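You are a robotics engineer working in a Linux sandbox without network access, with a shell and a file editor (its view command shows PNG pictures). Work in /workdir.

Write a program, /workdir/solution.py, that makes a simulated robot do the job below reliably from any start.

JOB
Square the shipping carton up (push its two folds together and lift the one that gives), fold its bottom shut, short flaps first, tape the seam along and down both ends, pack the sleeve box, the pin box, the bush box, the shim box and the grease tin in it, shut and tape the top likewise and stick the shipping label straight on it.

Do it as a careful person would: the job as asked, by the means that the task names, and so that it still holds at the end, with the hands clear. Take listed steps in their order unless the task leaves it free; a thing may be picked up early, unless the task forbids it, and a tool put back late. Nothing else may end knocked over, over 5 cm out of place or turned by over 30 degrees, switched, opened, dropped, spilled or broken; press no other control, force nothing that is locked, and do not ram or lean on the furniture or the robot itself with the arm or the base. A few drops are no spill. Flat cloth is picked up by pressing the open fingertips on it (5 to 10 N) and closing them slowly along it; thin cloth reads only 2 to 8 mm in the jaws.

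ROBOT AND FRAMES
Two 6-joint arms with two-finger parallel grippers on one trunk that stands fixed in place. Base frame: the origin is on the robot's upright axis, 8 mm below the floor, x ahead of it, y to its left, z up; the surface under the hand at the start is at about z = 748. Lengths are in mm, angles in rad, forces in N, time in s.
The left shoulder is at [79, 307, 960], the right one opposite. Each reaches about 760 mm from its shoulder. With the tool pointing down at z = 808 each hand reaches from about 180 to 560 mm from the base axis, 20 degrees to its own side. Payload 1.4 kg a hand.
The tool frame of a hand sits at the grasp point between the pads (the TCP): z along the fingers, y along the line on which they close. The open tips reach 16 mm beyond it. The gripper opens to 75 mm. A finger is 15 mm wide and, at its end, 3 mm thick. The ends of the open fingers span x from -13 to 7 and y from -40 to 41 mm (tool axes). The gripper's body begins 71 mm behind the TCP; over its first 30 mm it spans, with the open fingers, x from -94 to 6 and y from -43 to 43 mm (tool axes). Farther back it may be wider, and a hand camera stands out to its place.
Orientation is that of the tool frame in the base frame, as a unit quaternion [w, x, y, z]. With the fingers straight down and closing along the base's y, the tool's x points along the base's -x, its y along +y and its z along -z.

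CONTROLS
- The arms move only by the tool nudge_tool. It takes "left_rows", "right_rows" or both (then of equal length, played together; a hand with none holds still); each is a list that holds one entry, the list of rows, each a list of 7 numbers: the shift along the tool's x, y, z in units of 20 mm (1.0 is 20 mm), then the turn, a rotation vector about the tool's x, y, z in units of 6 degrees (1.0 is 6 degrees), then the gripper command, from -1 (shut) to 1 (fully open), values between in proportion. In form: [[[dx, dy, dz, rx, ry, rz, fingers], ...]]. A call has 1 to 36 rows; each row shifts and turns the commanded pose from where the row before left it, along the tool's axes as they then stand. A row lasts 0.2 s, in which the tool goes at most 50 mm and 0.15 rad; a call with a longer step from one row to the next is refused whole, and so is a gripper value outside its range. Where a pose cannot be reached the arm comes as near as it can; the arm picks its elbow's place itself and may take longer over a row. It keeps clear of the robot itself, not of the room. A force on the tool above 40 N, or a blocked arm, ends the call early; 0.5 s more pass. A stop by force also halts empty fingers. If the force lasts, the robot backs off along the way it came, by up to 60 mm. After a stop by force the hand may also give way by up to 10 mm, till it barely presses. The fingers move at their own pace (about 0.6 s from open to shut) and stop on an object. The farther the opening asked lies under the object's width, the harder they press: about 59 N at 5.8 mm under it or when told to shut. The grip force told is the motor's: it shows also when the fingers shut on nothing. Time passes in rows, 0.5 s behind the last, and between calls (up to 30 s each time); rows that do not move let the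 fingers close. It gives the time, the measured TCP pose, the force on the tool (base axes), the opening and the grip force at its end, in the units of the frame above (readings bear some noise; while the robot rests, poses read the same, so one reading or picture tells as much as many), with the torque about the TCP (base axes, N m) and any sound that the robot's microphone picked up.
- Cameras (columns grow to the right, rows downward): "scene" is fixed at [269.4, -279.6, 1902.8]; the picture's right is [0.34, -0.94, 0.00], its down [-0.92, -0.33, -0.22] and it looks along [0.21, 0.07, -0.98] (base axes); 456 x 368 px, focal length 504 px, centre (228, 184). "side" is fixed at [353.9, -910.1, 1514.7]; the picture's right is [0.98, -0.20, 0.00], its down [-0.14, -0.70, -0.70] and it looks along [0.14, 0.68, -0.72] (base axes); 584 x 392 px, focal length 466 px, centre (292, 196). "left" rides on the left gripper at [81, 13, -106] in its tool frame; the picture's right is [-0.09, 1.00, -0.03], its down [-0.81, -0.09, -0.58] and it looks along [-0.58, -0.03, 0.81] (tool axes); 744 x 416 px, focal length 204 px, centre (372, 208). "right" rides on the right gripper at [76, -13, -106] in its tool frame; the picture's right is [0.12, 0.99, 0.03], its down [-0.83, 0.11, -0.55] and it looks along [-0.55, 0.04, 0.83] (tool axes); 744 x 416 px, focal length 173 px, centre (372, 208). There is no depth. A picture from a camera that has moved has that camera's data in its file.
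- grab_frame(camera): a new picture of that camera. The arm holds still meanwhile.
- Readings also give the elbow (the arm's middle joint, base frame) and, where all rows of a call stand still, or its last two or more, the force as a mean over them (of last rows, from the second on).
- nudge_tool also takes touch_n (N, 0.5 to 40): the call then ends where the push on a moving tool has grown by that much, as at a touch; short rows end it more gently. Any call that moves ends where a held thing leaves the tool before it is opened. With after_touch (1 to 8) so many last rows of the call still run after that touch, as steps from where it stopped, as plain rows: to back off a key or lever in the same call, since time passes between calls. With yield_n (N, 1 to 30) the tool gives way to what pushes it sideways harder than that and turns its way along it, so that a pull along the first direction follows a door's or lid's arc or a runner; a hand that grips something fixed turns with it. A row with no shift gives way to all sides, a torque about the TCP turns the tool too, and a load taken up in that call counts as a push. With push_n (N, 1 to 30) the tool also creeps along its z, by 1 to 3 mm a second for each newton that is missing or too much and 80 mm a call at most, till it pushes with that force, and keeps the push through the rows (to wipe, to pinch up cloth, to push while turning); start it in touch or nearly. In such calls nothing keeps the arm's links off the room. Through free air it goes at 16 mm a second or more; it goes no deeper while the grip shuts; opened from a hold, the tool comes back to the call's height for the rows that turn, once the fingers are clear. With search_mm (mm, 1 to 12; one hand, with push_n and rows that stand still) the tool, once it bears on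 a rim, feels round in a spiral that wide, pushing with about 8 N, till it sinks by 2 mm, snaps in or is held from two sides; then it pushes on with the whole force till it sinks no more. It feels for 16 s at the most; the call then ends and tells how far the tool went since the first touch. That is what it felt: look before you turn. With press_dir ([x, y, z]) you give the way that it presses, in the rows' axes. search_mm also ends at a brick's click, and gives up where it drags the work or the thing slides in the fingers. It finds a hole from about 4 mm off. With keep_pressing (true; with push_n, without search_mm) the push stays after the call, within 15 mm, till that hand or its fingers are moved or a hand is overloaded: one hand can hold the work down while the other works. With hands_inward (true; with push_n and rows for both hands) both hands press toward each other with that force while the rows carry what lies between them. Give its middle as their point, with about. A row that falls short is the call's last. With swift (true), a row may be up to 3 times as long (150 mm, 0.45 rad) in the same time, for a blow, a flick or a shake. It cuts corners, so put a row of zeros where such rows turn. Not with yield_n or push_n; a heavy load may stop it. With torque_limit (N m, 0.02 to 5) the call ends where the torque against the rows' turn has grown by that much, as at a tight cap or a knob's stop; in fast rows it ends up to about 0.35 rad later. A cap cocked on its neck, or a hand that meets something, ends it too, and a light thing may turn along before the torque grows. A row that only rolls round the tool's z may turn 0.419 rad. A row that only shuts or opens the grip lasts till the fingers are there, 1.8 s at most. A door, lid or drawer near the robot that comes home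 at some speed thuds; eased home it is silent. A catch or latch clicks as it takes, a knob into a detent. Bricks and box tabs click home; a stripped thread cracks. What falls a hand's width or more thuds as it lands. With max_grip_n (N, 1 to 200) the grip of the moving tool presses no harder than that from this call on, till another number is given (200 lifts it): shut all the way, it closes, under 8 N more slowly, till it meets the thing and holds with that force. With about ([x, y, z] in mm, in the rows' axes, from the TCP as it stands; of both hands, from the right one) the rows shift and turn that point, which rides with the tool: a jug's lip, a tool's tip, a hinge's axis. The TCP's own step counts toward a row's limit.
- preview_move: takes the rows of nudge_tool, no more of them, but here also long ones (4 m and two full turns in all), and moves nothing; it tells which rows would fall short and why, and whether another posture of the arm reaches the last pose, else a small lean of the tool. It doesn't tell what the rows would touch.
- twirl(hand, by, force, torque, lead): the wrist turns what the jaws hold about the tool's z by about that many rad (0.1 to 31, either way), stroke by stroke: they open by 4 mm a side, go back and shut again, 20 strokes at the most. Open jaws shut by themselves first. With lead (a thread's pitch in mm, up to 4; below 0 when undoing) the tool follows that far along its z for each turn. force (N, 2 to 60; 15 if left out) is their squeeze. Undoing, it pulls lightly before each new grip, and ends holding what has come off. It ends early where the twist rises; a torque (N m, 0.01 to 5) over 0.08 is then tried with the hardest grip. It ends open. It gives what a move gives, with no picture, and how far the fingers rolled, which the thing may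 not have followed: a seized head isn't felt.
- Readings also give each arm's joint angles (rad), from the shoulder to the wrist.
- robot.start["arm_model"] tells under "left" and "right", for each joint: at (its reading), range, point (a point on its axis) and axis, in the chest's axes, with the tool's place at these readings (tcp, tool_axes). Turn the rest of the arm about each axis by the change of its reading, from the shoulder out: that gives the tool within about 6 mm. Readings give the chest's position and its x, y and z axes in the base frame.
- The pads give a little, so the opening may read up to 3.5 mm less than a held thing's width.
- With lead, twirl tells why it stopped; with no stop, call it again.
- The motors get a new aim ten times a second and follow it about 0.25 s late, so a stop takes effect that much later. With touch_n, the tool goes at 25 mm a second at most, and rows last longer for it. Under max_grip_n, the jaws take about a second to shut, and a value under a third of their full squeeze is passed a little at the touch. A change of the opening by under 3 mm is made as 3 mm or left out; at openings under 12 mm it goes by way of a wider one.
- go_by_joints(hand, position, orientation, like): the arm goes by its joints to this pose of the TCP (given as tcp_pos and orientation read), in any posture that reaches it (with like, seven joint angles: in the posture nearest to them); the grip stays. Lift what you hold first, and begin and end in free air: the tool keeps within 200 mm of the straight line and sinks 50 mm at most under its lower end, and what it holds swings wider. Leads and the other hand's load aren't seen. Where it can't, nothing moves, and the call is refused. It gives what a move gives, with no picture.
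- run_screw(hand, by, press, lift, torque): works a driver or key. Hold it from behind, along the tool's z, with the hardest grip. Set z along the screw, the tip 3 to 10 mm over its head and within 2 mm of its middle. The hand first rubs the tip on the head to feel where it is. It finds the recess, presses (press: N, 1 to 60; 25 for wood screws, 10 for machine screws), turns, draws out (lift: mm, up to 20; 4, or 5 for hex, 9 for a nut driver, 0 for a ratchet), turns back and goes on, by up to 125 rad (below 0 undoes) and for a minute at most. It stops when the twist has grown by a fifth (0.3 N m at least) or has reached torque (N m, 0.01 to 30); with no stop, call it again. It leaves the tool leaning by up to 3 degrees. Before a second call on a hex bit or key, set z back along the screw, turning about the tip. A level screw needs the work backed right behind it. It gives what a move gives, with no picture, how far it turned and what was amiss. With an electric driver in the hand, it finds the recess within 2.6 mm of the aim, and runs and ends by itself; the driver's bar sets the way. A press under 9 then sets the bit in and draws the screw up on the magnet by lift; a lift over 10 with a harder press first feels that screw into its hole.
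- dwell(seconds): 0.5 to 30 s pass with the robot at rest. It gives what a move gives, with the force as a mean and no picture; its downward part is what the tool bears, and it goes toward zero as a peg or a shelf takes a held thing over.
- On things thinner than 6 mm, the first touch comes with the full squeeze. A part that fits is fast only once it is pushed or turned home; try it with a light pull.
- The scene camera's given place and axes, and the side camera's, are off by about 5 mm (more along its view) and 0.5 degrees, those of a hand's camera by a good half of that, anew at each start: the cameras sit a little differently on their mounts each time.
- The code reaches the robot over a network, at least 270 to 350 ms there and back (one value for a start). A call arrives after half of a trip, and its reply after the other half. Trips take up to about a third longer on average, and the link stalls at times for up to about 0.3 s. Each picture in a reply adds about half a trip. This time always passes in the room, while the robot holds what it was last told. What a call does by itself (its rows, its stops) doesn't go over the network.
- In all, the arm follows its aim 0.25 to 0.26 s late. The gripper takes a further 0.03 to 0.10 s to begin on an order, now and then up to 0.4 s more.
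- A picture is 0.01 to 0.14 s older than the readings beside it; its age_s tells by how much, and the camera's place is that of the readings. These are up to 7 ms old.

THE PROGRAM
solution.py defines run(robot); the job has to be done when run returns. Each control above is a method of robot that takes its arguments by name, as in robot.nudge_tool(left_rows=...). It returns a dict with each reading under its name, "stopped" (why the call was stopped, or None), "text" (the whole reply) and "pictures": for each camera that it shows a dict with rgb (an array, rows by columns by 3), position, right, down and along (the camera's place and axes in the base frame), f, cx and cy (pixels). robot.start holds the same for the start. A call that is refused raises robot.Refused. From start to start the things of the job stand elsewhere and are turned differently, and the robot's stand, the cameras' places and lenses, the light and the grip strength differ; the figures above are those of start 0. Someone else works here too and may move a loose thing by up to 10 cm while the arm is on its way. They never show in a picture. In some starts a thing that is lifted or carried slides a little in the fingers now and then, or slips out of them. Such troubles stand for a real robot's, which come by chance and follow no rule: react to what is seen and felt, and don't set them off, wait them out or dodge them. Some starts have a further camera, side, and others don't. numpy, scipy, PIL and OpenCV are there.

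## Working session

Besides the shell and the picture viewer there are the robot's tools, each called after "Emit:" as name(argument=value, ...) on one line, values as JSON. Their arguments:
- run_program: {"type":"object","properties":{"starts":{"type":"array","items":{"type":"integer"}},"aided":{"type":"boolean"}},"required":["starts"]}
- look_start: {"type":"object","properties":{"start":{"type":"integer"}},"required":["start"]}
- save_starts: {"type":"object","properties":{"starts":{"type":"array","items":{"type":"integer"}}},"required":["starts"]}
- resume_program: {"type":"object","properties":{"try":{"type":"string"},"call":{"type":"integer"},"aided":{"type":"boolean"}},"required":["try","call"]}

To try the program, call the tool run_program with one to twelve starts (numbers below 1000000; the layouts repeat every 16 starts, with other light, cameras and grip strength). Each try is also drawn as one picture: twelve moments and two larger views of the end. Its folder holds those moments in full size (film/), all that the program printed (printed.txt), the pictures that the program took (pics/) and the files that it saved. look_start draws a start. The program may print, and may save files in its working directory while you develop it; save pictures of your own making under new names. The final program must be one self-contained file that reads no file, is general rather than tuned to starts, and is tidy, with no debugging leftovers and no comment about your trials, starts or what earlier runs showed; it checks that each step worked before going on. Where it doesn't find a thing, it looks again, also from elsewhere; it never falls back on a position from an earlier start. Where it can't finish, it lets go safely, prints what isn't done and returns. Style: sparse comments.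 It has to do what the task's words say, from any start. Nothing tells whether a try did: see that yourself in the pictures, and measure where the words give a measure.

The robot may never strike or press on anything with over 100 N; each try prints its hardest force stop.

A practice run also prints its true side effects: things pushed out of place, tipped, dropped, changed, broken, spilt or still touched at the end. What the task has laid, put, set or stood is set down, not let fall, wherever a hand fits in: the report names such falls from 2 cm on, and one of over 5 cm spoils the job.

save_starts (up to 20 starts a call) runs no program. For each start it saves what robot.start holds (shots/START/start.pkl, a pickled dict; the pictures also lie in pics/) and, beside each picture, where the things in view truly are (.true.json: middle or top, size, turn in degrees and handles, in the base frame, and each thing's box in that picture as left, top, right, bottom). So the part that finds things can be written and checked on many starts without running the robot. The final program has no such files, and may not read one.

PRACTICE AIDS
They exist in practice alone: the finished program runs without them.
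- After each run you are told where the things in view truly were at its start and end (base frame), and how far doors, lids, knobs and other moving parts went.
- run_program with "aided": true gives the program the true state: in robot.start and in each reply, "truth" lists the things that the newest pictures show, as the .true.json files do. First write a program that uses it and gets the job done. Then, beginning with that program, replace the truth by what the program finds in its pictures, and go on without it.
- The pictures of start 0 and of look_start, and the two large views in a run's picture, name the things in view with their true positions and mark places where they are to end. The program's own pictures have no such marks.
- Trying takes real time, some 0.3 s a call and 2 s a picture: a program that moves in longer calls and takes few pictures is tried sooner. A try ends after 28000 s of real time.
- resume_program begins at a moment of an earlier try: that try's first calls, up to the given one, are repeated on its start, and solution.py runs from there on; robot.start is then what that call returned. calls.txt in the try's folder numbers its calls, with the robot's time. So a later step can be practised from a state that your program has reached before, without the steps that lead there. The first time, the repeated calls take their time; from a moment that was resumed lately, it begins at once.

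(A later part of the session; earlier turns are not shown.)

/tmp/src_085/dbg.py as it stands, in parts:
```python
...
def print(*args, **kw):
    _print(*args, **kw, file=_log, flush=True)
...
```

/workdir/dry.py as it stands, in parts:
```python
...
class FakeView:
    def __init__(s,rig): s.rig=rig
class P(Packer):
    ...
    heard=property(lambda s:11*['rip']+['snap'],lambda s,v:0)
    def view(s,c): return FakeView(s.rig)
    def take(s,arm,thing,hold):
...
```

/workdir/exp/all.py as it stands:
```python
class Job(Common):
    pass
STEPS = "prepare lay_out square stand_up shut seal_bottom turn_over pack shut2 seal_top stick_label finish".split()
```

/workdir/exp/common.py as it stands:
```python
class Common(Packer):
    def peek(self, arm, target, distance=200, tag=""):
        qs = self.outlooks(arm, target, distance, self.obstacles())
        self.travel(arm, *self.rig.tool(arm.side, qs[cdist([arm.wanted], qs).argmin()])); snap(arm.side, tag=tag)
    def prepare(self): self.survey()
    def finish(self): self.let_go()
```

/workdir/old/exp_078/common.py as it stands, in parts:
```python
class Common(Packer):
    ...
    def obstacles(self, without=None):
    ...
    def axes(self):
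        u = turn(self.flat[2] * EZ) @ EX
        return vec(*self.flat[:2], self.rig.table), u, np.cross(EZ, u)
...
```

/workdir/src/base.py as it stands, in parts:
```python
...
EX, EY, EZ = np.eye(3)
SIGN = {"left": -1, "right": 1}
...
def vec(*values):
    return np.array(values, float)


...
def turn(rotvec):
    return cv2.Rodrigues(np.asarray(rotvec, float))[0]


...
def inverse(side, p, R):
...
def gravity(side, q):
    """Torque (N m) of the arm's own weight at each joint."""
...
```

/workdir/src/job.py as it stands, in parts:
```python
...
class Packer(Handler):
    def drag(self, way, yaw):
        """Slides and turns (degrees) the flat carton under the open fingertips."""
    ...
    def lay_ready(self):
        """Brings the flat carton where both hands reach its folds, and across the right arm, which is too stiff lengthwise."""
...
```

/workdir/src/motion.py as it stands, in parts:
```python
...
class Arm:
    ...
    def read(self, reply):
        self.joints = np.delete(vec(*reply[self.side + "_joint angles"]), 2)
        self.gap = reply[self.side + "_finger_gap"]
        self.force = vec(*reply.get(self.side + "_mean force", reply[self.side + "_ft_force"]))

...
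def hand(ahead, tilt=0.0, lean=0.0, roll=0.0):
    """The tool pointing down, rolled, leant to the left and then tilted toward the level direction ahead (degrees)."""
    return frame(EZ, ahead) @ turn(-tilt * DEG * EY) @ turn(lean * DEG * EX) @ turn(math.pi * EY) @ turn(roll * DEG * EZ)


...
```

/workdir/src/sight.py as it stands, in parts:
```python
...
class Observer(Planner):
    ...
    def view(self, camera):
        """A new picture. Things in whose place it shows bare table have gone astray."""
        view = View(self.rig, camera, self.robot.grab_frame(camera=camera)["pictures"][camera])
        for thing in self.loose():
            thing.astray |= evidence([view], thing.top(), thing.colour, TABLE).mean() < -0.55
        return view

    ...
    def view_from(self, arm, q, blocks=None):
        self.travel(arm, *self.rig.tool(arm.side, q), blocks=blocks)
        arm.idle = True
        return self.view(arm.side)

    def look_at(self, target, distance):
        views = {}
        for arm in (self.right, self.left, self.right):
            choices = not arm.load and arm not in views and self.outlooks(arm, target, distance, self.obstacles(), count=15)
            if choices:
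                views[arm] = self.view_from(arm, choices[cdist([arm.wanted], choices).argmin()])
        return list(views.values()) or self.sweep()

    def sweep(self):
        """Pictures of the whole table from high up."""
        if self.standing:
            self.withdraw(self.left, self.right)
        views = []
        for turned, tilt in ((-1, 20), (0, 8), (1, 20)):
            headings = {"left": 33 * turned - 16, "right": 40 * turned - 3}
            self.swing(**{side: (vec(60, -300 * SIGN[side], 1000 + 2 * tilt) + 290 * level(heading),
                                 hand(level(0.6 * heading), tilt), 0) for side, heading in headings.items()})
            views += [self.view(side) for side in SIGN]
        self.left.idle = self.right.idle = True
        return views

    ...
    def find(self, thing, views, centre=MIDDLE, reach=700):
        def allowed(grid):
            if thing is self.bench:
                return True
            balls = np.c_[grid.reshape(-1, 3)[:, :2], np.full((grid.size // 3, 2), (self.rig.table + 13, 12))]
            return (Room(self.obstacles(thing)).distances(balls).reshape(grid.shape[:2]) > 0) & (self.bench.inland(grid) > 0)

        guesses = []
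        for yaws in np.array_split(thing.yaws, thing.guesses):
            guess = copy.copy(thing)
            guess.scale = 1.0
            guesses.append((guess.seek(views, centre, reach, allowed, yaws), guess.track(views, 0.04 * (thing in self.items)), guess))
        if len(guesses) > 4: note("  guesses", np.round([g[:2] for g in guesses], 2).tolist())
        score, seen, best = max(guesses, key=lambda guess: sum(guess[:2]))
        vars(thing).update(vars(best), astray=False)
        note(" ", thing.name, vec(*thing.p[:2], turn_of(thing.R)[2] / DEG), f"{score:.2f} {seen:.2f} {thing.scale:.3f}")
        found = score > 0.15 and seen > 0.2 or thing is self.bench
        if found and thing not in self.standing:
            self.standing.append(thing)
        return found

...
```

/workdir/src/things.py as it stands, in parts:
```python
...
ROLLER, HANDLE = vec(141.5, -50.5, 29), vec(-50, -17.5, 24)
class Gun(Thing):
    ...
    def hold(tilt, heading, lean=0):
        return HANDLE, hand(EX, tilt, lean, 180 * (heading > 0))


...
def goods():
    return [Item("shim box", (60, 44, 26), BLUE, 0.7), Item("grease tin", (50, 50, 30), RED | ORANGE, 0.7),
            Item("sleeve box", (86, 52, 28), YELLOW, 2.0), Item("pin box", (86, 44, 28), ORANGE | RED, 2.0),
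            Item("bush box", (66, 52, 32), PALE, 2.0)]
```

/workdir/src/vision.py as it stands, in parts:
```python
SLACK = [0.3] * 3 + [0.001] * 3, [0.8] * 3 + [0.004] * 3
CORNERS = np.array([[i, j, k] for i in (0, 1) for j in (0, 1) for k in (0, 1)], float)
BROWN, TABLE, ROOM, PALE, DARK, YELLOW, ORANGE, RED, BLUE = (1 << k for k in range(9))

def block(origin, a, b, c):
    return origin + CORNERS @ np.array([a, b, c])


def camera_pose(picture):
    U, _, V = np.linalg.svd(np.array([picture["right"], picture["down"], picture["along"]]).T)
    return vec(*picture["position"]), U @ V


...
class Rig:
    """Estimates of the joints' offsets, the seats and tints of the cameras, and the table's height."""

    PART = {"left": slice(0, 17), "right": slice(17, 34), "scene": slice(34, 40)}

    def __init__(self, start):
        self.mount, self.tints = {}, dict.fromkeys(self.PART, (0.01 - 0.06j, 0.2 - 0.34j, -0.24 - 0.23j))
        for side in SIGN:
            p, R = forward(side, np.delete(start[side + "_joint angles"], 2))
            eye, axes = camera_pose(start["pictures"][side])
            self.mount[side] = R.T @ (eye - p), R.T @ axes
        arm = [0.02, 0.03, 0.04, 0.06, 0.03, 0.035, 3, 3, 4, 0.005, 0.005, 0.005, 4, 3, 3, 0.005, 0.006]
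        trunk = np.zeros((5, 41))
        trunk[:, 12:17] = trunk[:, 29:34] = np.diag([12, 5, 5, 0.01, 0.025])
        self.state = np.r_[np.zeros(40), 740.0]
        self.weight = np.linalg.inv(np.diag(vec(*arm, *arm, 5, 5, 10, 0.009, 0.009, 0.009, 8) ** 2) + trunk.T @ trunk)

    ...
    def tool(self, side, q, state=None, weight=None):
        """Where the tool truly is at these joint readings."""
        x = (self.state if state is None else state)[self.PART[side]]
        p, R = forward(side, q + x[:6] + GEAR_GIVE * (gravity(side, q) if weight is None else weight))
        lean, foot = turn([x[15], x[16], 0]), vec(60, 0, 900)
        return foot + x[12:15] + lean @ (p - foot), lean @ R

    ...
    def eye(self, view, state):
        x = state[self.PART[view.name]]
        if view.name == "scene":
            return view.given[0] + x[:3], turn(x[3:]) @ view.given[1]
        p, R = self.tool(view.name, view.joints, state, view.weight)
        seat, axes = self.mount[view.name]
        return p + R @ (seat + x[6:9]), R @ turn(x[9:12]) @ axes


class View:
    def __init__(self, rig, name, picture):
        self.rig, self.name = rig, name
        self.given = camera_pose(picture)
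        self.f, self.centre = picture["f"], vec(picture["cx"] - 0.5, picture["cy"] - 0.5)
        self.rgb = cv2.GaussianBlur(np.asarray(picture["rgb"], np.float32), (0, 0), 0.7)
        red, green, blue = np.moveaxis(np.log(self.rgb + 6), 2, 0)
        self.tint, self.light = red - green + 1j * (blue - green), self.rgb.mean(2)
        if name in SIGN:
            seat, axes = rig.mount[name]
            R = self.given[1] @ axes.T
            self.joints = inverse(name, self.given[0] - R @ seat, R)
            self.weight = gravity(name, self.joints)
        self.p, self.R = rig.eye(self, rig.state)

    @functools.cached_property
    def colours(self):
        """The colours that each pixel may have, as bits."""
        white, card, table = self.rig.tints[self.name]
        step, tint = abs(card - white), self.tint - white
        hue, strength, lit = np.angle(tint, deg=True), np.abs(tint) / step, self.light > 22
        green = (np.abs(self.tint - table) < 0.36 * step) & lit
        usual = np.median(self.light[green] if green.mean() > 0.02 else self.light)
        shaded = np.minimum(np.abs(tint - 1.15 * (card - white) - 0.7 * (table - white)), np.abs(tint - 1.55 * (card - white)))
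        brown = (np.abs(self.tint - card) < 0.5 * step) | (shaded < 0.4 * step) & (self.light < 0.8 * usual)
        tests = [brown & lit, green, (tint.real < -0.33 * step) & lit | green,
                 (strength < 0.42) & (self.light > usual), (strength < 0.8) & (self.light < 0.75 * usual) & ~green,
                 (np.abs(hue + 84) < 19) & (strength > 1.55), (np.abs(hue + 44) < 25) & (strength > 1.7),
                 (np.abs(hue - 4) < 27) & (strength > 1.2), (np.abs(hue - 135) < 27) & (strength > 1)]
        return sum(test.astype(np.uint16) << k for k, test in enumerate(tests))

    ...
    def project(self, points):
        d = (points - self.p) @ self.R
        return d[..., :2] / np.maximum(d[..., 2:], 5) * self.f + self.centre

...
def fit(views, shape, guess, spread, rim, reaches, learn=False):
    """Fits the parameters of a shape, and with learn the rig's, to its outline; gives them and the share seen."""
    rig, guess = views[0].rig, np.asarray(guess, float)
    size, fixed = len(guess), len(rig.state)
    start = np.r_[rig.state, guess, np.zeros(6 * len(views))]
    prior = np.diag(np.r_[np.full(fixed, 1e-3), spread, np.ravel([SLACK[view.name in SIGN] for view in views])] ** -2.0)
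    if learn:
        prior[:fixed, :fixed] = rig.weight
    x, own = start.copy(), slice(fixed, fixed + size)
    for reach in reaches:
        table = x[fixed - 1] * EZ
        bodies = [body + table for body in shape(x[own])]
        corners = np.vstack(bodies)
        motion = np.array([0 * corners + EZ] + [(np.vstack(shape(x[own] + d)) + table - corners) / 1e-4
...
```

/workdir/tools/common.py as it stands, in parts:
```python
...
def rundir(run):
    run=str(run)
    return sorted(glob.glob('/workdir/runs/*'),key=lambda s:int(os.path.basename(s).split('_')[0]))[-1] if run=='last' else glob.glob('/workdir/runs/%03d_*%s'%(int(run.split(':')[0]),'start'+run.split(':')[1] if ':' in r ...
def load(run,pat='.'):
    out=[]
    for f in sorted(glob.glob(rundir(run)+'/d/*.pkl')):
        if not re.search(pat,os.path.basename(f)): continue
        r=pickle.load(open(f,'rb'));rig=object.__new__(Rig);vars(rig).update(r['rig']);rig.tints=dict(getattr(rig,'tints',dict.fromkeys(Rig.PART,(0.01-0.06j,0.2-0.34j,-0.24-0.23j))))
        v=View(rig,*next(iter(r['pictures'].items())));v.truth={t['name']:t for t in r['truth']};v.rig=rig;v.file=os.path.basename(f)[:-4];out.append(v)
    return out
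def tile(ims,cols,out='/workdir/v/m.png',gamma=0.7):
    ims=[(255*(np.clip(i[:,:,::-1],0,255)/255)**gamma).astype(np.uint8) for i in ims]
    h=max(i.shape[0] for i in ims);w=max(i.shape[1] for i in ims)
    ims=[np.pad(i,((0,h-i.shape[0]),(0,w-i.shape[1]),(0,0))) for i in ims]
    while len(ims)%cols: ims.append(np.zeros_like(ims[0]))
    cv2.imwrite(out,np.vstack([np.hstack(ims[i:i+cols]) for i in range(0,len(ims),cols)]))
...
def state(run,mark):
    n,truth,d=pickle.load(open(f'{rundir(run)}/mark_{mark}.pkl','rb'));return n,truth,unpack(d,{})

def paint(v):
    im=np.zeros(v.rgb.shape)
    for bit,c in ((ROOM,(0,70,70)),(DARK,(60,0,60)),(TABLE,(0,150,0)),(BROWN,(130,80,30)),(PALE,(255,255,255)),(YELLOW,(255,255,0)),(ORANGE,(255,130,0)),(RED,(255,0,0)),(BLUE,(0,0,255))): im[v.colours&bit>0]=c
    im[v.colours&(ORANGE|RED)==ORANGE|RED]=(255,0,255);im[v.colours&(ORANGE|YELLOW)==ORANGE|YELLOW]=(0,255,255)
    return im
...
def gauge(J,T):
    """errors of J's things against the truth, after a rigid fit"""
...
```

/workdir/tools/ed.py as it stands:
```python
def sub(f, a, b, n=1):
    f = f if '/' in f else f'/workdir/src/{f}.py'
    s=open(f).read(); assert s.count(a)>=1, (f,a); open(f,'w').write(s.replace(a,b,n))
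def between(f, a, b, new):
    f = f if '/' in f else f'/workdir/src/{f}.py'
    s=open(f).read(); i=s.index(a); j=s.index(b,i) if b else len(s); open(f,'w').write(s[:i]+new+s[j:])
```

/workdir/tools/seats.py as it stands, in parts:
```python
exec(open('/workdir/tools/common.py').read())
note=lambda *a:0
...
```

```bash
cd /workdir && cat > /tmp/e.py <<'E'
exec(open('/workdir/tools/ed.py').read())
sub('vision','''BROWN, TABLE''','''FINGER_CORNERS = np.array([(7, 3, 14), (-3, 0, 14), (-50, 0, -38), (-50, 0, -70), (7, 0, -70), (0, 30, -58)])
BROWN, TABLE''')
sub('vision',''', "scene": slice(34, 40)}''','}')
sub('vision','np.zeros((5, 41))','np.zeros((5, 35))')
sub('vision','np.zeros(40), 740.0','np.zeros(34), 740.0')
sub('vision','*arm, *arm, 5, 5, 10, 0.009, 0.009, 0.009, 8','*arm, *arm, 8')
sub('vision','''        if view.name == "scene":
            return view.given[0] + x[:3], turn(x[3:]) @ view.given[1]
''','')
between('vision','class View:','    @functools.cached_property','''class View:
    """A picture from a hand's camera."""

    def __init__(self, rig, name, picture, opening):
        self.rig, self.name, self.opening = rig, name, opening
        self.f, self.centre = picture["f"], vec(picture["cx"] - 0.5, picture["cy"] - 0.5)
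        self.rgb = cv2.GaussianBlur(np.asarray(picture["rgb"], np.float32), (0, 0), 0.7)
        red, green, blue = np.moveaxis(np.log(self.rgb + 6), 2, 0)
        self.tint, self.light = red - green + 1j * (blue - green), self.rgb.mean(2)
        (seat, axes), (eye, sight) = rig.mount[name], camera_pose(picture)
        R = sight @ axes.T
        self.joints = inverse(name, eye - R @ seat, R)
        self.weight = gravity(name, self.joints)
        self.p, self.R = rig.eye(self, rig.state)

    def past_hand(self):
        p, R = self.rig.tool(self.name, self.joints)
        free, finger = np.ones(self.light.shape, np.uint8), FINGER_CORNERS + self.opening / 2 * EY
        for part in (finger, finger * (1, -1, 1), block(vec(-97, -46, -90), 105 * EX, 92 * EY, 20 * EZ)):
            cv2.fillConvexPoly(free, cv2.convexHull(np.rint(self.project(p + part @ R.T)).astype(np.int32)), 0)
        return free

''')
sub('vision','(np.abs(hue - 4) < 27) & (strength > 1.2), (np.abs(hue - 135)','(np.abs(hue + 1) < 32) & (strength > 1.2) & ~brown, (np.abs(hue - 135)')
sub('vision','for k, test in enumerate(tests))','for k, test in enumerate(tests)) * self.past_hand()')
sub('vision','SLACK = [0.3] * 3 + [0.001] * 3, [0.8] * 3 + [0.004] * 3','VIEW_SLACK = [0.8] * 3 + [0.004] * 3')
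sub('vision','np.ravel([SLACK[view.name in SIGN] for view in views])','VIEW_SLACK * len(views)')
sub('sight','["pictures"][camera])','["pictures"][camera], self.arms[camera].gap)')
between('sight','    def look_at(','    def sweep(','''    def look_at(self, target, distance):
        """Two views of the target, by both hands where they can."""
        outlooks = {arm: self.outlooks(arm, target, distance, self.obstacles(), count=15) for arm in (self.right,) if not arm.load}
        return outlooks

''')
between('sight','    def look_at(','    def sweep(','''    def look_at(self, target, distance):
        """Two views of the target, by both hands where they can."""
        views = []
        for arm in (self.right, self.left) * 2:
            choices = len(views) < 2 and not arm.load and self.outlooks(arm, target, distance, self.obstacles(), count=15)
            if choices:
                apart = 1.8 * any(view.name == arm.side for view in views)
                views.append(self.view_from(arm, choices[np.abs(cdist([arm.wanted], choices) - apart).argmin()]))
        return views or self.sweep()

''')
sub('sight','score > 0.15 and seen > 0.2 or','score > 0.15 and seen > 0.28 or')
sub('things','return HANDLE, hand(EX, tilt, lean, 180 * (heading > 0))','return HANDLE, hand(EX, 20, lean, 180) if heading > 0 else hand(EX, tilt, lean)')
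E
python3 /tmp/e.py; sed -n 1,60p src/dbg.py | grep -n "pickle.dump" ; grep -n "\.given" -r src tools exp/common.py exp/all.py *.py | grep -v solution | cut -c1-100 | head
```

```text
25:                pickle.dump((s.n, {k: (np.delete(reply[k + "_joint angles"], 2), a.wanted, a.push, reply[k + "_finger_gap"]) for k, a in J.arms.items() if k + "_joint angles" in reply}, s.fresh), open("trace.pkl", "ab"))
28:                pickle.dump(dict(pictures={kw["camera"]: reply["pictures"][kw["camera"]]}, truth=list(s.fresh.values()), rig=vars(J.rig)), open(f"d/{s.n:04d}_{kw['camera']}{s.tag}.pkl", "wb"))
56:    pickle.dump((S.n, S.truth, _pack(J, {})), open(f"mark_{name}.pkl", "wb"))
tools/mkdb.py:13:            v.given=(v.p+(z0-z)*EZ,v.R);v.name='scene';v.rig=J.rig;v.p=v.given[0];v
```

```bash
cd /workdir && cat > /tmp/e.py <<'E'
exec(open('/workdir/tools/ed.py').read())
f='/workdir/tools/common.py'
sub(f,'''def load(run,pat='.'):
    out=[]
''','''def load(run,pat='.'):
    out=[];gaps=[]
    if os.path.exists(rundir(run)+'/trace.pkl'):
        h=open(rundir(run)+'/trace.pkl','rb')
        while True:
            try: gaps.append(pickle.load(h)[:2])
            except EOFError: break
''')
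sub(f,"v=View(rig,*next(iter(r['pictures'].items())));","cam=next(iter(r['pictures']));v=View(rig,cam,r['pictures'][cam],([0]+[a[cam][3] for n,a in gaps if n<=int(os.path.basename(f)[:4]) and cam in a])[-1]);")
E
python3 /tmp/e.py; cat > /tmp/o.py <<'E'
exec(open('/workdir/tools/common.py').read())
vs=load('96:47','0229|0047')
tile([x for v in vs for x in (v.rgb,paint(v))],2)
E
python3 /tmp/o.py
cat > tools/refind.py <<'E'
#!/usr/bin/env python3
"""refind.py [RUN:START..] : redo the finding of things on the calibration pictures"""
exec(open('/workdir/tools/common.py').read())
if os.environ.get('X'): exec(open(os.environ['X']).read())
runs=sys.argv[1:] or list({os.path.basename(os.path.dirname(f)).split('start')[1]:os.path.basename(os.path.dirname(f)).replace('_start',':') for f in sorted(glob.glob('/workdir/runs/*/mark_prepare.pkl')) if int(f.split('/')[3][:3])>=80}.values())
for a in runs:
    _,T,S=state(a,'prepare');J=object.__new__(Packer);vars(J).update(vars(S));out=[]
    views=load(a,r'^00[0-5]')[:26]
    for v in views: v.rig=J.rig;v.p,v.R=J.rig.eye(v,J.rig.state)
    J.items=goods();J.standing=[J.carton,J.bench,J.leaflet]
    note=lambda *a: out.append(a[3][:9]) if a[0]==' ' else 0
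    t=time.time()
    for it in [J.label,J.gun]+J.items: J.find(it,views)
    print(a,'|'.join(out).replace('0.','.'),gauge(J,T) if T else '',flush=True)
E
nproc; export OMP_NUM_THREADS=1; for a in 96:45 96:46 96:47 96:48 92:41 92:42 92:43 92:44; do tools/refind.py $a & (( ++k % 2 == 0 )) && wait; done; wait
```

```text
2
96:46 .52 .87|.52 .53|.63 .85|.64 .96|.51 .76|.55 .80|.63 .83 lab 3/1 tap 1/-1 shi 1/-0/-1.8 gre 0/0/-1.9 sle 1/-0/-0.7 pin 1/0/-1.2 bus 1/-0/-0.5 car 1
96:45 .52 .86|.53 .56|.69 .91|.62 .95|.30 .74|.70 .89|.77 .85 lab 2/0 tap 5/-1 shi 1/-0/-1.8 gre 0/0/-3.1 sle 3/0/-1.2 pin 1/-1/-0.4 bus 1/-0/-0.6 car 0
96:48 .52 .75|.57 .62|.52 .74|.65 .85|.51 .85|.53 .73|.58 .77 lab 3/-0 tap 3/-0 shi 3/1/-0.9 gre 0/0/-2.8 sle 0/0/-0.8 pin 0/-0/-1.6 bus 2/-1/-0.6 car 1
96:47 .50 .83|.53 .38|.54 .72|.68 .85|.49 .83|.39 .69|.58 .86 lab 2/-0 tap 4/-2 shi 2/0/-2.0 gre 1/0/-0.8 sle 2/0/-0.4 pin 2/-0/-3.8 bus 1/-0/-1.0 car 1
92:42 .53 .85|.53 .50|.62 .89|.65 .88|.50 .75|.59 .72|.59 .83 lab 3/-0 tap 3/-1 shi 1/0/-1.1 gre 0/0/-0.6 sle 1/-0/-0.8 pin 1/0/-2.6 bus 1/0/-0.3 car 1
92:41 .53 .83|.52 .53|.69 .89|.66 .87|.57 .86|.57 .80|.71 .76 lab 2/-0 tap 1/-1 shi 1/-0/-1.0 gre 1/0/-0.5 sle 0/0/-0.6 pin 0/0/-1.6 bus 1/0/-0.9 car 0
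92:44 .46 .81|.51 .50|.58 .68|.58 .79|.52 .87|.49 .77|.58 .73 lab 2/-0 tap 2/-1 shi 1/-0/-1.8 gre 1/0/-2.5 sle 1/-0/-0.5 pin 0/-1/-0.9 bus 0/0/-0.7 car 0
92:43 .51 .82|.49 .54|.54 .82|.69 .86|.60 .84|.53 .76|.61 .78 lea 3/-1 lab 4/-1 tap 5/-2 shi 3/1/-1.7 gre 1/0/-0.1 sle 1/-0/-1.0 pin 2/0/-2.3 bus 3/-1/-0.7 car 1
```

View /workdir/v/m.png

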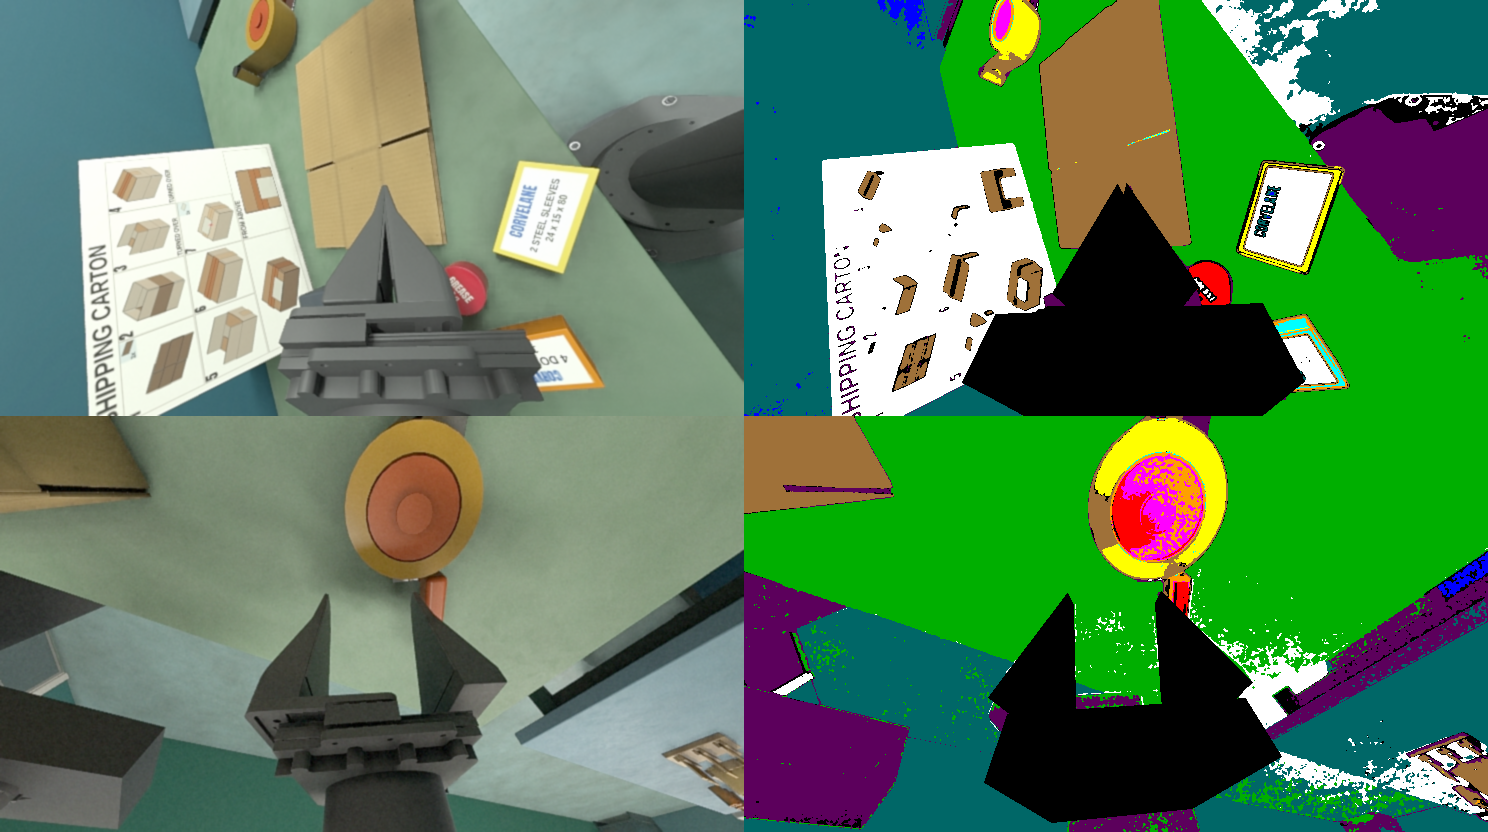

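```bash
cd /workdir && python3 - <<'E'
exec(open('/workdir/tools/ed.py').read())
sub('vision','block(vec(-97, -46, -90), 105 * EX, 92 * EY, 20 * EZ)','block(vec(-97, -43, -95), 100 * EX, 86 * EY, 28 * EZ)')
E
export OMP_NUM_THREADS=1; ./dry.py 96:47:shut | cut -c1-250; (./dryall > /tmp/dryall.txt 2>&1 &) ; ./build.py exp/all.py 96:46 lay_out
```

```text
96:47:shut mov CRASH seal_bottom: AttributeError("'FakeView' object has no attribute 'name'") line (56, '<genexpr>') 10c 30s cpu1
resume try 096_start46 call 69
```

```bash
cd /workdir && pkill -f dry.py; pkill -f dryall; sed -i 's/def __init__(s,rig): s.rig=rig/def __init__(s,rig,name): s.rig,s.name=rig,name/; s/FakeView(s.rig)/FakeView(s.rig,c)/' dry.py; cat dryall; export OMP_NUM_THREADS=1; ./dry.py 96:47:shut | cut -c1-250
```

```text
#!/bin/bash
export OMP_NUM_THREADS=1
printf '%s\n' ${@:-$(seq 0 15)} | xargs -P2 -n1 /workdir/dry.py 2>&1 | sort -n
96:47:shut mov TA tap TA site[-9.3 -6.7  2.3]0.77 mov mov5 sta pac2 pac2 pac6 GR pac BU pac3 SH fol fol hol3 mov6 tap TA4 sti 312c 862s cpu42
```

Emit:
resume_program(try="096_start46", call=69, aided=true)

```text
start 46: the program ran to its end; ended at 1877 s after 825 calls; force stops 0; side effects: none; picture: runs/097_start46/film.png
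truly, at the start (base frame, mm): sleeve box middle [386.0, 37.0, 746.0], turned 12.0 degrees; shipping carton inside top [521.0, -104.0, 809.0], turned -139.0 degrees; pin box middle [517.0, 218.0, 746.0], turned 42.0 degrees; bush box middle [377.0, -60.0, 748.0], turned -61.0 degrees; shim box middle [374.0, 175.0, 745.0], turned 177.0 degrees; grease tin middle [551.0, 60.0, 745.0], turned -4.0 degrees; shipping label middle [691.0, 65.0, 806.0], turned -81.0 degrees; shipping carton back bottom flap middle [379.0, -169.0, 742.0], turned to 0.0 degrees (shut 90.0, open 0.0); shipping carton right bottom flap middle [355.0, -195.0, 735.0], turned to -0.0 degrees (shut 90.0, open 0.0); shipping carton back wall middle [436.0, -234.0, 742.0], turned to 178.0 degrees (shut 90.0, open 0.0); shipping carton right wall middle [409.0, -257.0, 735.0], turned to 2.0 degrees (shut 90.0, open 0.0); shipping carton front bottom flap middle [492.0, -70.0, 733.0], turned to 0.0 degrees (shut 90.0, open 0.0); shipping carton left bottom flap middle [521.0, -50.0, 739.0], turned to 0.0 degrees (shut 90.0, open 0.0); shipping carton back top flap middle [492.0, -299.0, 742.0], turned to 0.0 degrees (shut 90.0, open 0.0); shipping carton right top flap middle [463.0, -319.0, 735.0], turned to -0.0 degrees (shut 90.0, open 0.0); shipping carton left wall middle [575.0, -113.0, 739.0], turned to 2.0 degrees (shut 90.0, open 0.0)
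truly, at the end (base frame, mm): shipping carton middle [504.0, -166.0, 781.0], turned -51.0 degrees; sleeve box middle [417.0, -182.0, 753.0], turned 129.0 degrees; shipping carton inside top [445.0, -215.0, 739.0], turned -51.0 degrees; pin box middle [475.0, -254.0, 753.0], turned -51.0 degrees; bush box middle [404.0, -162.0, 785.0], turned 129.0 degrees; shim box middle [479.0, -261.0, 782.0], turned -51.0 degrees; grease tin middle [441.0, -211.0, 782.0], turned 152.0 degrees; shipping label middle [476.0, -191.0, 832.0], turned -140.0 degrees; shipping carton back top flap middle [414.0, -239.0, 829.0], turned to 90.1 degrees (shut 90.0, open 0.0); shipping carton back wall middle [385.0, -263.0, 781.0], turned to 89.8 degrees (shut 90.0, open 0.0); shipping carton right top flap middle [491.0, -271.0, 825.0], turned to 90.0 degrees (shut 90.0, open 0.0); shipping carton left top flap middle [397.0, -158.0, 825.0], turned to 90.0 degrees (shut 90.0, open 0.0); shipping carton right wall middle [515.0, -301.0, 781.0], turned to 90.2 degrees (shut 90.0, open 0.0); shipping carton back bottom flap middle [414.0, -239.0, 733.0], turned to 90.0 degrees (shut 90.0, open 0.0); shipping carton front top flap middle [474.0, -190.0, 829.0], turned to 90.3 degrees (shut 90.0, open 0.0); red tape gun middle [500.0, -558.0, 760.0], turned 47.0 degrees
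truly, parts that move: shipping carton back bottom flap turns from 90 (shut) to 0 (open) degrees: 0 at the start, -11.7 to 90.4 on the way, 90 at the end; shipping carton right bottom flap turns from 90 (shut) to 0 (open) degrees: -0 at the start, -0 to 153.4 on the way, 89.7 at the end; shipping carton back wall turns from 90 (shut) to 0 (open) degrees: 178 at the start, 45 to 178 on the way, 89.8 at the end; shipping carton right wall turns from 90 (shut) to 0 (open) degrees: 2 at the start, 2 to 135 on the way, 90.2 at the end; shipping carton front bottom flap turns from 90 (shut) to 0 (open) degrees: 0 at the start, -0.1 to 90.4 on the way, 90 at the end; shipping carton left bottom flap turns from 90 (shut) to 0 (open) degrees: 0 at the start, 0 to 150.1 on the way, 89.7 at the end; shipping carton back top flap turns from 90 (shut) to 0 (open) degrees: 0 at the start, -0.2 to 90.3 on the way, 90.1 at the end; shipping carton right top flap turns from 90 (shut) to 0 (open) degrees: -0 at the start, -5.3 to 101.4 on the way, 90 at the end
```

```bash
cd /workdir && ./ls_ 097; ./lg 097 | grep -A5 "^slide" | cut -c1-160; ./lg 097 | tail -4 | cut -c1-160; ./build.py exp/all.py; (nice ./dryall > /tmp/dryall.txt 2>&1 &)
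```

```text
#### 097_start46 MISSED the grease tin has moved square@210 stand_up@226 shut@271 seal_bottom@369................(snap) turn_over@421 STOP 613 stopped in row 4 (right hand): the held thing left the tool; the commanded pose is now the measured one MISSED the bush box has slipped out of the fingers pack@694 shut2@741 cannot tape gunright -0.94 seal_top@845.................(snap).(snap) stick_label@891 finish@894 
slide the carton [15. 10.  0.] 1.0 
dragged [-15.7  -4.4  -4.4] w=2.0 in [521, -104, 809, -139]
dragged [-14.6  -4.5  -3.9] w=2.0 in [521, -104, 809, -139]
dragged [-12.7  -3.9  -3.4] w=2.0 in [521, -104, 809, -139]
watch [ 497.6 -186.6  742.6] [-1.  -3.5] -26.0 2.0 [-0.  0. -0.  0.] [0.97, 0.95, 0.95] w=2.0 in [521, -104, 809, -139] tilt 0
slide the carton [15. 10.  0.] 1.0 
dragged [ 0.6  0.3 -4.1] w=2.0 in [521, -104, 809, -138] tilt 0
dragged [-0.   0.3 -4.2] w=2.0 in [521, -104, 809, -138] tilt 0
dragged [ 0.3 -0.6 -4.2] w=2.0 in [521, -104, 809, -138] tilt 0
watch [ 497.8 -186.4  742.6] [0.3 0.2] -25.6 2.0 [-0.  0. -0.  0.] [0.98, 0.95, 0.95] w=2.0 in [521, -104, 809, -138] tilt 0
slide the carton [15. 10.  0.] 1.0 
dragged [-11.1  -4.3  -4.5] w=2.0 in [521, -104, 809, -138] tilt 0
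dragged [-10.6  -5.3  -4.7] w=2.0 in [521, -104, 809, -138] tilt 0
dragged [-9.5 -5.3 -5.1] w=2.0 in [521, -104, 809, -138] tilt 0
watch [ 498.2 -186.4  742.6] [ 0.3 -0. ] -25.1 2.0 [-0.  0. -0.  0.] [0.98, 0.95, 0.96] w=2.0 in [521, -104, 809, -138] tilt 0
square the carton [ 12.4  34.9 -10.4 -29.5  46.5  -5.   -1.5] 0.91 
  bare 0.46 0.1
label 0.65 [   7.3    0.3 -100.3] -0.1
== stick_label call 891 t 1869 
== finish call 894 t 1877 
```

Emit:
run_program(starts=[61,63,51,56], aided=true)

```text
start 61: the program ran to its end; ended at 1727 s after 753 calls; force stops 0; side effects: none; picture: runs/098_start61/film.png
truly, at the start (base frame, mm): shipping carton middle [320.0, -278.0, 733.0], turned -86.0 degrees; sleeve box middle [295.0, 148.0, 745.0], turned 82.0 degrees; shipping carton inside top [278.0, -281.0, 810.0], turned -86.0 degrees; pin box middle [274.0, -9.0, 745.0], turned -126.0 degrees; bush box middle [305.0, -85.0, 747.0], turned -161.0 degrees; shim box middle [399.0, 52.0, 744.0], turned 124.0 degrees; grease tin middle [394.0, 139.0, 745.0], turned -50.0 degrees; shipping label middle [522.0, -1.0, 807.0], turned -99.0 degrees; shipping carton left wall middle [318.0, -243.0, 740.0], turned to 2.0 degrees (shut 90.0, open 0.0); shipping carton left bottom flap middle [236.0, -249.0, 740.0], turned to 0.0 degrees (shut 90.0, open 0.0); shipping carton front bottom flap middle [234.0, -284.0, 733.0], turned to 0.0 degrees (shut 90.0, open 0.0); shipping carton left top flap middle [400.0, -237.0, 740.0], turned to 0.0 degrees (shut 90.0, open 0.0); shipping carton front top flap middle [407.0, -272.0, 733.0], turned to 0.0 degrees (shut 90.0, open 0.0); shipping carton back wall middle [331.0, -428.0, 742.0], turned to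 178.0 degrees (shut 90.0, open 0.0); shipping carton back bottom flap middle [244.0, -434.0, 742.0], turned to 0.0 degrees (shut 90.0, open 0.0); shipping carton back top flap middle [417.0, -422.0, 742.0], turned to 0.0 degrees (shut 90.0, open 0.0)
truly, at the end (base frame, mm): shipping carton middle [527.0, -163.0, 781.0], turned -50.0 degrees; sleeve box middle [439.0, -184.0, 752.0], turned 129.0 degrees; shipping carton inside top [468.0, -212.0, 739.0], turned -50.0 degrees; pin box middle [496.0, -250.0, 752.0], turned 130.0 degrees; bush box middle [427.0, -166.0, 781.0], turned -51.0 degrees; shim box middle [503.0, -262.0, 778.0], turned 129.0 degrees; grease tin middle [464.0, -215.0, 779.0], turned -94.0 degrees; shipping label middle [494.0, -189.0, 831.0], turned -139.0 degrees; shipping carton back top flap middle [440.0, -238.0, 829.0], turned to 90.2 degrees (shut 90.0, open 0.0); shipping carton back wall middle [411.0, -263.0, 781.0], turned to 91.2 degrees (shut 90.0, open 0.0); shipping carton right top flap middle [516.0, -270.0, 826.0], turned to 90.0 degrees (shut 90.0, open 0.0); shipping carton left top flap middle [423.0, -155.0, 826.0], turned to 90.0 degrees (shut 90.0, open 0.0); shipping carton right wall middle [540.0, -299.0, 781.0], turned to 88.8 degrees (shut 90.0, open 0.0); shipping carton back bottom flap middle [440.0, -238.0, 733.0], turned to 90.0 degrees (shut 90.0, open 0.0); shipping carton front top flap middle [498.0, -187.0, 829.0], turned to 90.3 degrees (shut 90.0, open 0.0); shipping carton right bottom flap middle [516.0, -270.0, 737.0], turned to 89.7 degrees (shut 90.0, open 0.0)
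truly, parts that move: shipping carton left wall turns from 90 (shut) to 0 (open) degrees: 2 at the start, 2 to 92.2 on the way, 88.8 at the end; shipping carton left bottom flap turns from 90 (shut) to 0 (open) degrees: 0 at the start, 0 to 153.1 on the way, 89.7 at the end; shipping carton front bottom flap turns from 90 (shut) to 0 (open) degrees: 0 at the start, -0.2 to 90.4 on the way, 90 at the end; shipping carton left top flap turns from 90 (shut) to 0 (open) degrees: 0 at the start, 0 to 110.7 on the way, 90 at the end; shipping carton front top flap turns from 90 (shut) to 0 (open) degrees: 0 at the start, 0 to 90.3 on the way, 90.3 at the end; shipping carton back wall turns from 90 (shut) to 0 (open) degrees: 178 at the start, 45 to 178 on the way, 91.2 at the end; shipping carton back bottom flap turns from 90 (shut) to 0 (open) degrees: 0 at the start, -0.9 to 90.3 on the way, 90 at the end; shipping carton back top flap turns from 90 (shut) to 0 (open) degrees: 0 at the start, 0 to 90.3 on the way, 90.2 at the end

start 63: the program ran to its end; ended at 1782 s after 806 calls; force stops 0; side effects: none; picture: runs/098_start63/film.png
truly, at the start (base frame, mm): sleeve box middle [316.0, -39.0, 753.0], turned -126.0 degrees; shipping carton inside top [467.0, -161.0, 816.0], turned -105.0 degrees; pin box middle [378.0, 89.0, 753.0], turned 8.0 degrees; bush box middle [392.0, 238.0, 755.0], turned -2.0 degrees; shim box middle [538.0, 181.0, 751.0], turned -29.0 degrees; grease tin middle [413.0, 13.0, 753.0], turned 114.0 degrees; shipping label middle [561.0, 33.0, 813.0], turned -92.0 degrees; shipping carton front bottom flap middle [425.0, -150.0, 739.0], turned to 0.0 degrees (shut 90.0, open 0.0); shipping carton left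 bottom flap middle [437.0, -117.0, 746.0], turned to 0.0 degrees (shut 90.0, open 0.0); shipping carton back bottom flap middle [386.0, -295.0, 748.0], turned to 0.0 degrees (shut 90.0, open 0.0); shipping carton left wall middle [517.0, -138.0, 746.0], turned to 2.0 degrees (shut 90.0, open 0.0); shipping carton back wall middle [470.0, -317.0, 748.0], turned to 178.0 degrees (shut 90.0, open 0.0); label feeder middle [587.0, 32.0, 775.0], turned -92.0 degrees; shipping carton left top flap middle [597.0, -159.0, 746.0], turned to 0.0 degrees (shut 90.0, open 0.0); shipping carton front top flap middle [592.0, -194.0, 739.0], turned to 0.0 degrees (shut 90.0, open 0.0); shipping carton back top flap middle [553.0, -339.0, 748.0], turned to 0.0 degrees (shut 90.0, open 0.0)
truly, at the end (base frame, mm): shipping carton middle [507.0, -163.0, 787.0], turned -50.0 degrees; sleeve box middle [421.0, -176.0, 760.0], turned 131.0 degrees; shipping carton inside top [448.0, -212.0, 745.0], turned -50.0 degrees; shim box middle [492.0, -254.0, 789.0], turned -48.0 degrees; grease tin middle [451.0, -211.0, 790.0], turned -52.0 degrees; shipping label middle [474.0, -189.0, 838.0], turned -141.0 degrees; shipping carton back top flap middle [417.0, -236.0, 835.0], turned to 90.1 degrees (shut 90.0, open 0.0); shipping carton back wall middle [388.0, -260.0, 787.0], turned to 89.3 degrees (shut 90.0, open 0.0); shipping carton right top flap middle [495.0, -268.0, 832.0], turned to 90.0 degrees (shut 90.0, open 0.0); shipping carton left top flap middle [400.0, -155.0, 832.0], turned to 90.0 degrees (shut 90.0, open 0.0); shipping carton back bottom flap middle [417.0, -236.0, 739.0], turned to 90.0 degrees (shut 90.0, open 0.0); shipping carton front top flap middle [478.0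, -188.0, 835.0], turned to 90.3 degrees (shut 90.0, open 0.0); shipping carton left wall middle [376.0, -126.0, 787.0], turned to 90.7 degrees (shut 90.0, open 0.0); shipping carton left bottom flap middle [400.0, -156.0, 743.0], turned to 89.7 degrees (shut 90.0, open 0.0); red tape gun middle [552.0, -574.0, 766.0], turned 32.0 degrees; shipping carton front bottom flap middle [478.0, -188.0, 739.0], turned to 90.0 degrees (shut 90.0, open 0.0)
truly, parts that move: shipping carton front bottom flap turns from 90 (shut) to 0 (open) degrees: 0 at the start, 0 to 90.4 on the way, 90 at the end; shipping carton left bottom flap turns from 90 (shut) to 0 (open) degrees: 0 at the start, 0 to 151.6 on the way, 89.7 at the end; shipping carton back bottom flap turns from 90 (shut) to 0 (open) degrees: 0 at the start, -1.3 to 90.4 on the way, 90 at the end; shipping carton left wall turns from 90 (shut) to 0 (open) degrees: 2 at the start, 2 to 135 on the way, 90.7 at the end; shipping carton back wall turns from 90 (shut) to 0 (open) degrees: 178 at the start, 45 to 178 on the way, 89.3 at the end; shipping carton left top flap turns from 90 (shut) to 0 (open) degrees: 0 at the start, -1.5 to 106.1 on the way, 90 at the end; shipping carton front top flap turns from 90 (shut) to 0 (open) degrees: 0 at the start, -0.2 to 90.3 on the way, 90.3 at the end; shipping carton back top flap turns from 90 (shut) to 0 (open) degrees: 0 at the start, 0 to 90.3 on the way, 90.1 at the end

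start 51: the program ran to its end; ended at 1812 s after 818 calls; force stops 0; side effects: none; picture: runs/098_start51/film.png
truly, at the start (base frame, mm): shipping carton middle [473.0, -289.0, 747.0], turned -96.0 degrees; sleeve box middle [374.0, -108.0, 758.0], turned 51.0 degrees; shipping carton inside top [432.0, -285.0, 824.0], turned -96.0 degrees; pin box middle [400.0, 45.0, 758.0], turned 171.0 degrees; bush box middle [559.0, 116.0, 760.0], turned -34.0 degrees; shim box middle [371.0, 155.0, 757.0], turned -122.0 degrees; grease tin middle [493.0, 13.0, 760.0], turned -44.0 degrees; shipping label middle [621.0, -55.0, 820.0], turned -68.0 degrees; shipping carton left bottom flap middle [395.0, -246.0, 753.0], turned to 0.0 degrees (shut 90.0, open 0.0); shipping carton front bottom flap middle [388.0, -280.0, 747.0], turned to 0.0 degrees (shut 90.0, open 0.0); shipping carton left wall middle [477.0, -254.0, 753.0], turned to 2.0 degrees (shut 90.0, open 0.0); shipping carton back bottom flap middle [373.0, -429.0, 756.0], turned to 0.0 degrees (shut 90.0, open 0.0); shipping carton back wall middle [459.0, -438.0, 756.0], turned to 178.0 degrees (shut 90.0, open 0.0); shipping carton left top flap middle [559.0, -262.0, 753.0], turned to 0.0 degrees (shut 90.0, open 0.0); shipping carton front top flap middle [559.0, -297.0, 747.0], turned to 0.0 degrees (shut 90.0, open 0.0); shipping carton back top flap middle [545.0, -447.0, 756.0], turned to 0.0 degrees (shut 90.0, open 0.0)
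truly, at the end (base frame, mm): shipping carton middle [525.0, -211.0, 795.0], turned -48.0 degrees; sleeve box middle [434.0, -232.0, 765.0], turned 129.0 degrees; shipping carton inside top [468.0, -262.0, 753.0], turned -48.0 degrees; pin box middle [497.0, -300.0, 765.0], turned 130.0 degrees; bush box middle [426.0, -222.0, 793.0], turned -50.0 degrees; shim box middle [506.0, -312.0, 791.0], turned 131.0 degrees; grease tin middle [465.0, -271.0, 793.0], turned 105.0 degrees; shipping label middle [491.0, -244.0, 845.0], turned -139.0 degrees; shipping carton back top flap middle [440.0, -289.0, 843.0], turned to 90.1 degrees (shut 90.0, open 0.0); shipping carton back wall middle [411.0, -314.0, 795.0], turned to 90.5 degrees (shut 90.0, open 0.0); shipping carton right top flap middle [517.0, -317.0, 839.0], turned to 90.0 degrees (shut 90.0, open 0.0); shipping carton left top flap middle [419.0, -207.0, 839.0], turned to 90.0 degrees (shut 90.0, open 0.0); shipping carton front top flap middle [496.0, -236.0, 843.0], turned to 90.3 degrees (shut 90.0, open 0.0); shipping carton back bottom flap middle [440.0, -289.0, 747.0], turned to 90.0 degrees (shut 90.0, open 0.0); shipping carton left wall middle [393.0, -179.0, 795.0], turned to 89.5 degrees (shut 90.0, open 0.0); shipping carton left bottom flap middle [419.0, -207.0, 751.0], turned to 89.7 degrees (shut 90.0, open 0.0)
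truly, parts that move: shipping carton left bottom flap turns from 90 (shut) to 0 (open) degrees: 0 at the start, -0.5 to 155.7 on the way, 89.7 at the end; shipping carton front bottom flap turns from 90 (shut) to 0 (open) degrees: 0 at the start, -1.7 to 90.3 on the way, 90 at the end; shipping carton left wall turns from 90 (shut) to 0 (open) degrees: 2 at the start, 2 to 135 on the way, 89.5 at the end; shipping carton back bottom flap turns from 90 (shut) to 0 (open) degrees: 0 at the start, -1.9 to 90.3 on the way, 90 at the end; shipping carton back wall turns from 90 (shut) to 0 (open) degrees: 178 at the start, 45 to 178 on the way, 90.5 at the end; shipping carton left top flap turns from 90 (shut) to 0 (open) degrees: 0 at the start, -0.2 to 106.9 on the way, 90 at the end; shipping carton front top flap turns from 90 (shut) to 0 (open) degrees: 0 at the start, -0.5 to 90.3 on the way, 90.3 at the end; shipping carton back top flap turns from 90 (shut) to 0 (open) degrees: 0 at the start, -2 to 90.3 on the way, 90.1 at the end

start 56: the program ran to its end; ended at 1818 s after 817 calls; force stops 0; side effects: none; picture: runs/098_start56/film.png
truly, at the start (base frame, mm): sleeve box middle [582.0, 61.0, 757.0], turned 64.0 degrees; shipping carton inside top [488.0, -93.0, 822.0], turned -105.0 degrees; pin box middle [452.0, 152.0, 757.0], turned 93.0 degrees; bush box middle [462.0, 58.0, 759.0], turned -179.0 degrees; shim box middle [529.0, 276.0, 756.0], turned 32.0 degrees; grease tin middle [654.0, 263.0, 759.0], turned 18.0 degrees; shipping label middle [732.0, 102.0, 819.0], turned -60.0 degrees; shipping carton back bottom flap middle [406.0, -226.0, 754.0], turned to 0.0 degrees (shut 90.0, open 0.0); shipping carton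 front bottom flap middle [445.0, -81.0, 745.0], turned to 0.0 degrees (shut 90.0, open 0.0); shipping carton left bottom flap middle [458.0, -48.0, 752.0], turned to 0.0 degrees (shut 90.0, open 0.0); shipping carton right bottom flap middle [401.0, -261.0, 748.0], turned to -0.0 degrees (shut 90.0, open 0.0); shipping carton back wall middle [489.0, -248.0, 754.0], turned to 178.0 degrees (shut 90.0, open 0.0); shipping carton left wall middle [538.0, -70.0, 752.0], turned to 2.0 degrees (shut 90.0, open 0.0); shipping carton right wall middle [480.0, -282.0, 748.0], turned to 2.0 degrees (shut 90.0, open 0.0); shipping carton back top flap middle [573.0, -271.0, 754.0], turned to 0.0 degrees (shut 90.0, open 0.0); shipping carton front top flap middle [612.0, -126.0, 745.0], turned to 0.0 degrees (shut 90.0, open 0.0)
truly, at the end (base frame, mm): shipping carton middle [525.0, -159.0, 793.0], turned -51.0 degrees; sleeve box middle [433.0, -175.0, 764.0], turned -52.0 degrees; shipping carton inside top [465.0, -207.0, 751.0], turned -51.0 degrees; bush box middle [424.0, -162.0, 794.0], turned 128.0 degrees; shim box middle [503.0, -260.0, 791.0], turned -51.0 degrees; grease tin middle [463.0, -209.0, 794.0], turned -4.0 degrees; shipping label middle [492.0, -191.0, 843.0], turned -141.0 degrees; shipping carton back wall middle [406.0, -257.0, 793.0], turned to 90.7 degrees (shut 90.0, open 0.0); shipping carton back top flap middle [436.0, -233.0, 841.0], turned to 90.1 degrees (shut 90.0, open 0.0); shipping carton right top flap middle [511.0, -266.0, 838.0], turned to 90.0 degrees (shut 90.0, open 0.0); shipping carton left top flap middle [420.0, -151.0, 838.0], turned to 90.0 degrees (shut 90.0, open 0.0); shipping carton back bottom flap middle [436.0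, -233.0, 745.0], turned to 90.0 degrees (shut 90.0, open 0.0); shipping carton right wall middle [536.0, -295.0, 793.0], turned to 89.3 degrees (shut 90.0, open 0.0); shipping carton front top flap middle [495.0, -183.0, 841.0], turned to 90.3 degrees (shut 90.0, open 0.0); shipping carton right bottom flap middle [511.0, -266.0, 749.0], turned to 89.7 degrees (shut 90.0, open 0.0); shipping carton left wall middle [395.0, -121.0, 793.0], turned to 89.3 degrees (shut 90.0, open 0.0)
truly, parts that move: shipping carton back bottom flap turns from 90 (shut) to 0 (open) degrees: 0 at the start, -1.4 to 90.4 on the way, 90 at the end; shipping carton front bottom flap turns from 90 (shut) to 0 (open) degrees: 0 at the start, 0 to 90.4 on the way, 90 at the end; shipping carton left bottom flap turns from 90 (shut) to 0 (open) degrees: 0 at the start, 0 to 152 on the way, 89.7 at the end; shipping carton right bottom flap turns from 90 (shut) to 0 (open) degrees: -0 at the start, -0 to 153 on the way, 89.7 at the end; shipping carton back wall turns from 90 (shut) to 0 (open) degrees: 178 at the start, 45 to 178 on the way, 90.7 at the end; shipping carton left wall turns from 90 (shut) to 0 (open) degrees: 2 at the start, 2 to 92.4 on the way, 89.3 at the end; shipping carton right wall turns from 90 (shut) to 0 (open) degrees: 2 at the start, 2 to 135 on the way, 89.3 at the end; shipping carton back top flap turns from 90 (shut) to 0 (open) degrees: 0 at the start, -1.1 to 90.3 on the way, 90.1 at the end
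```

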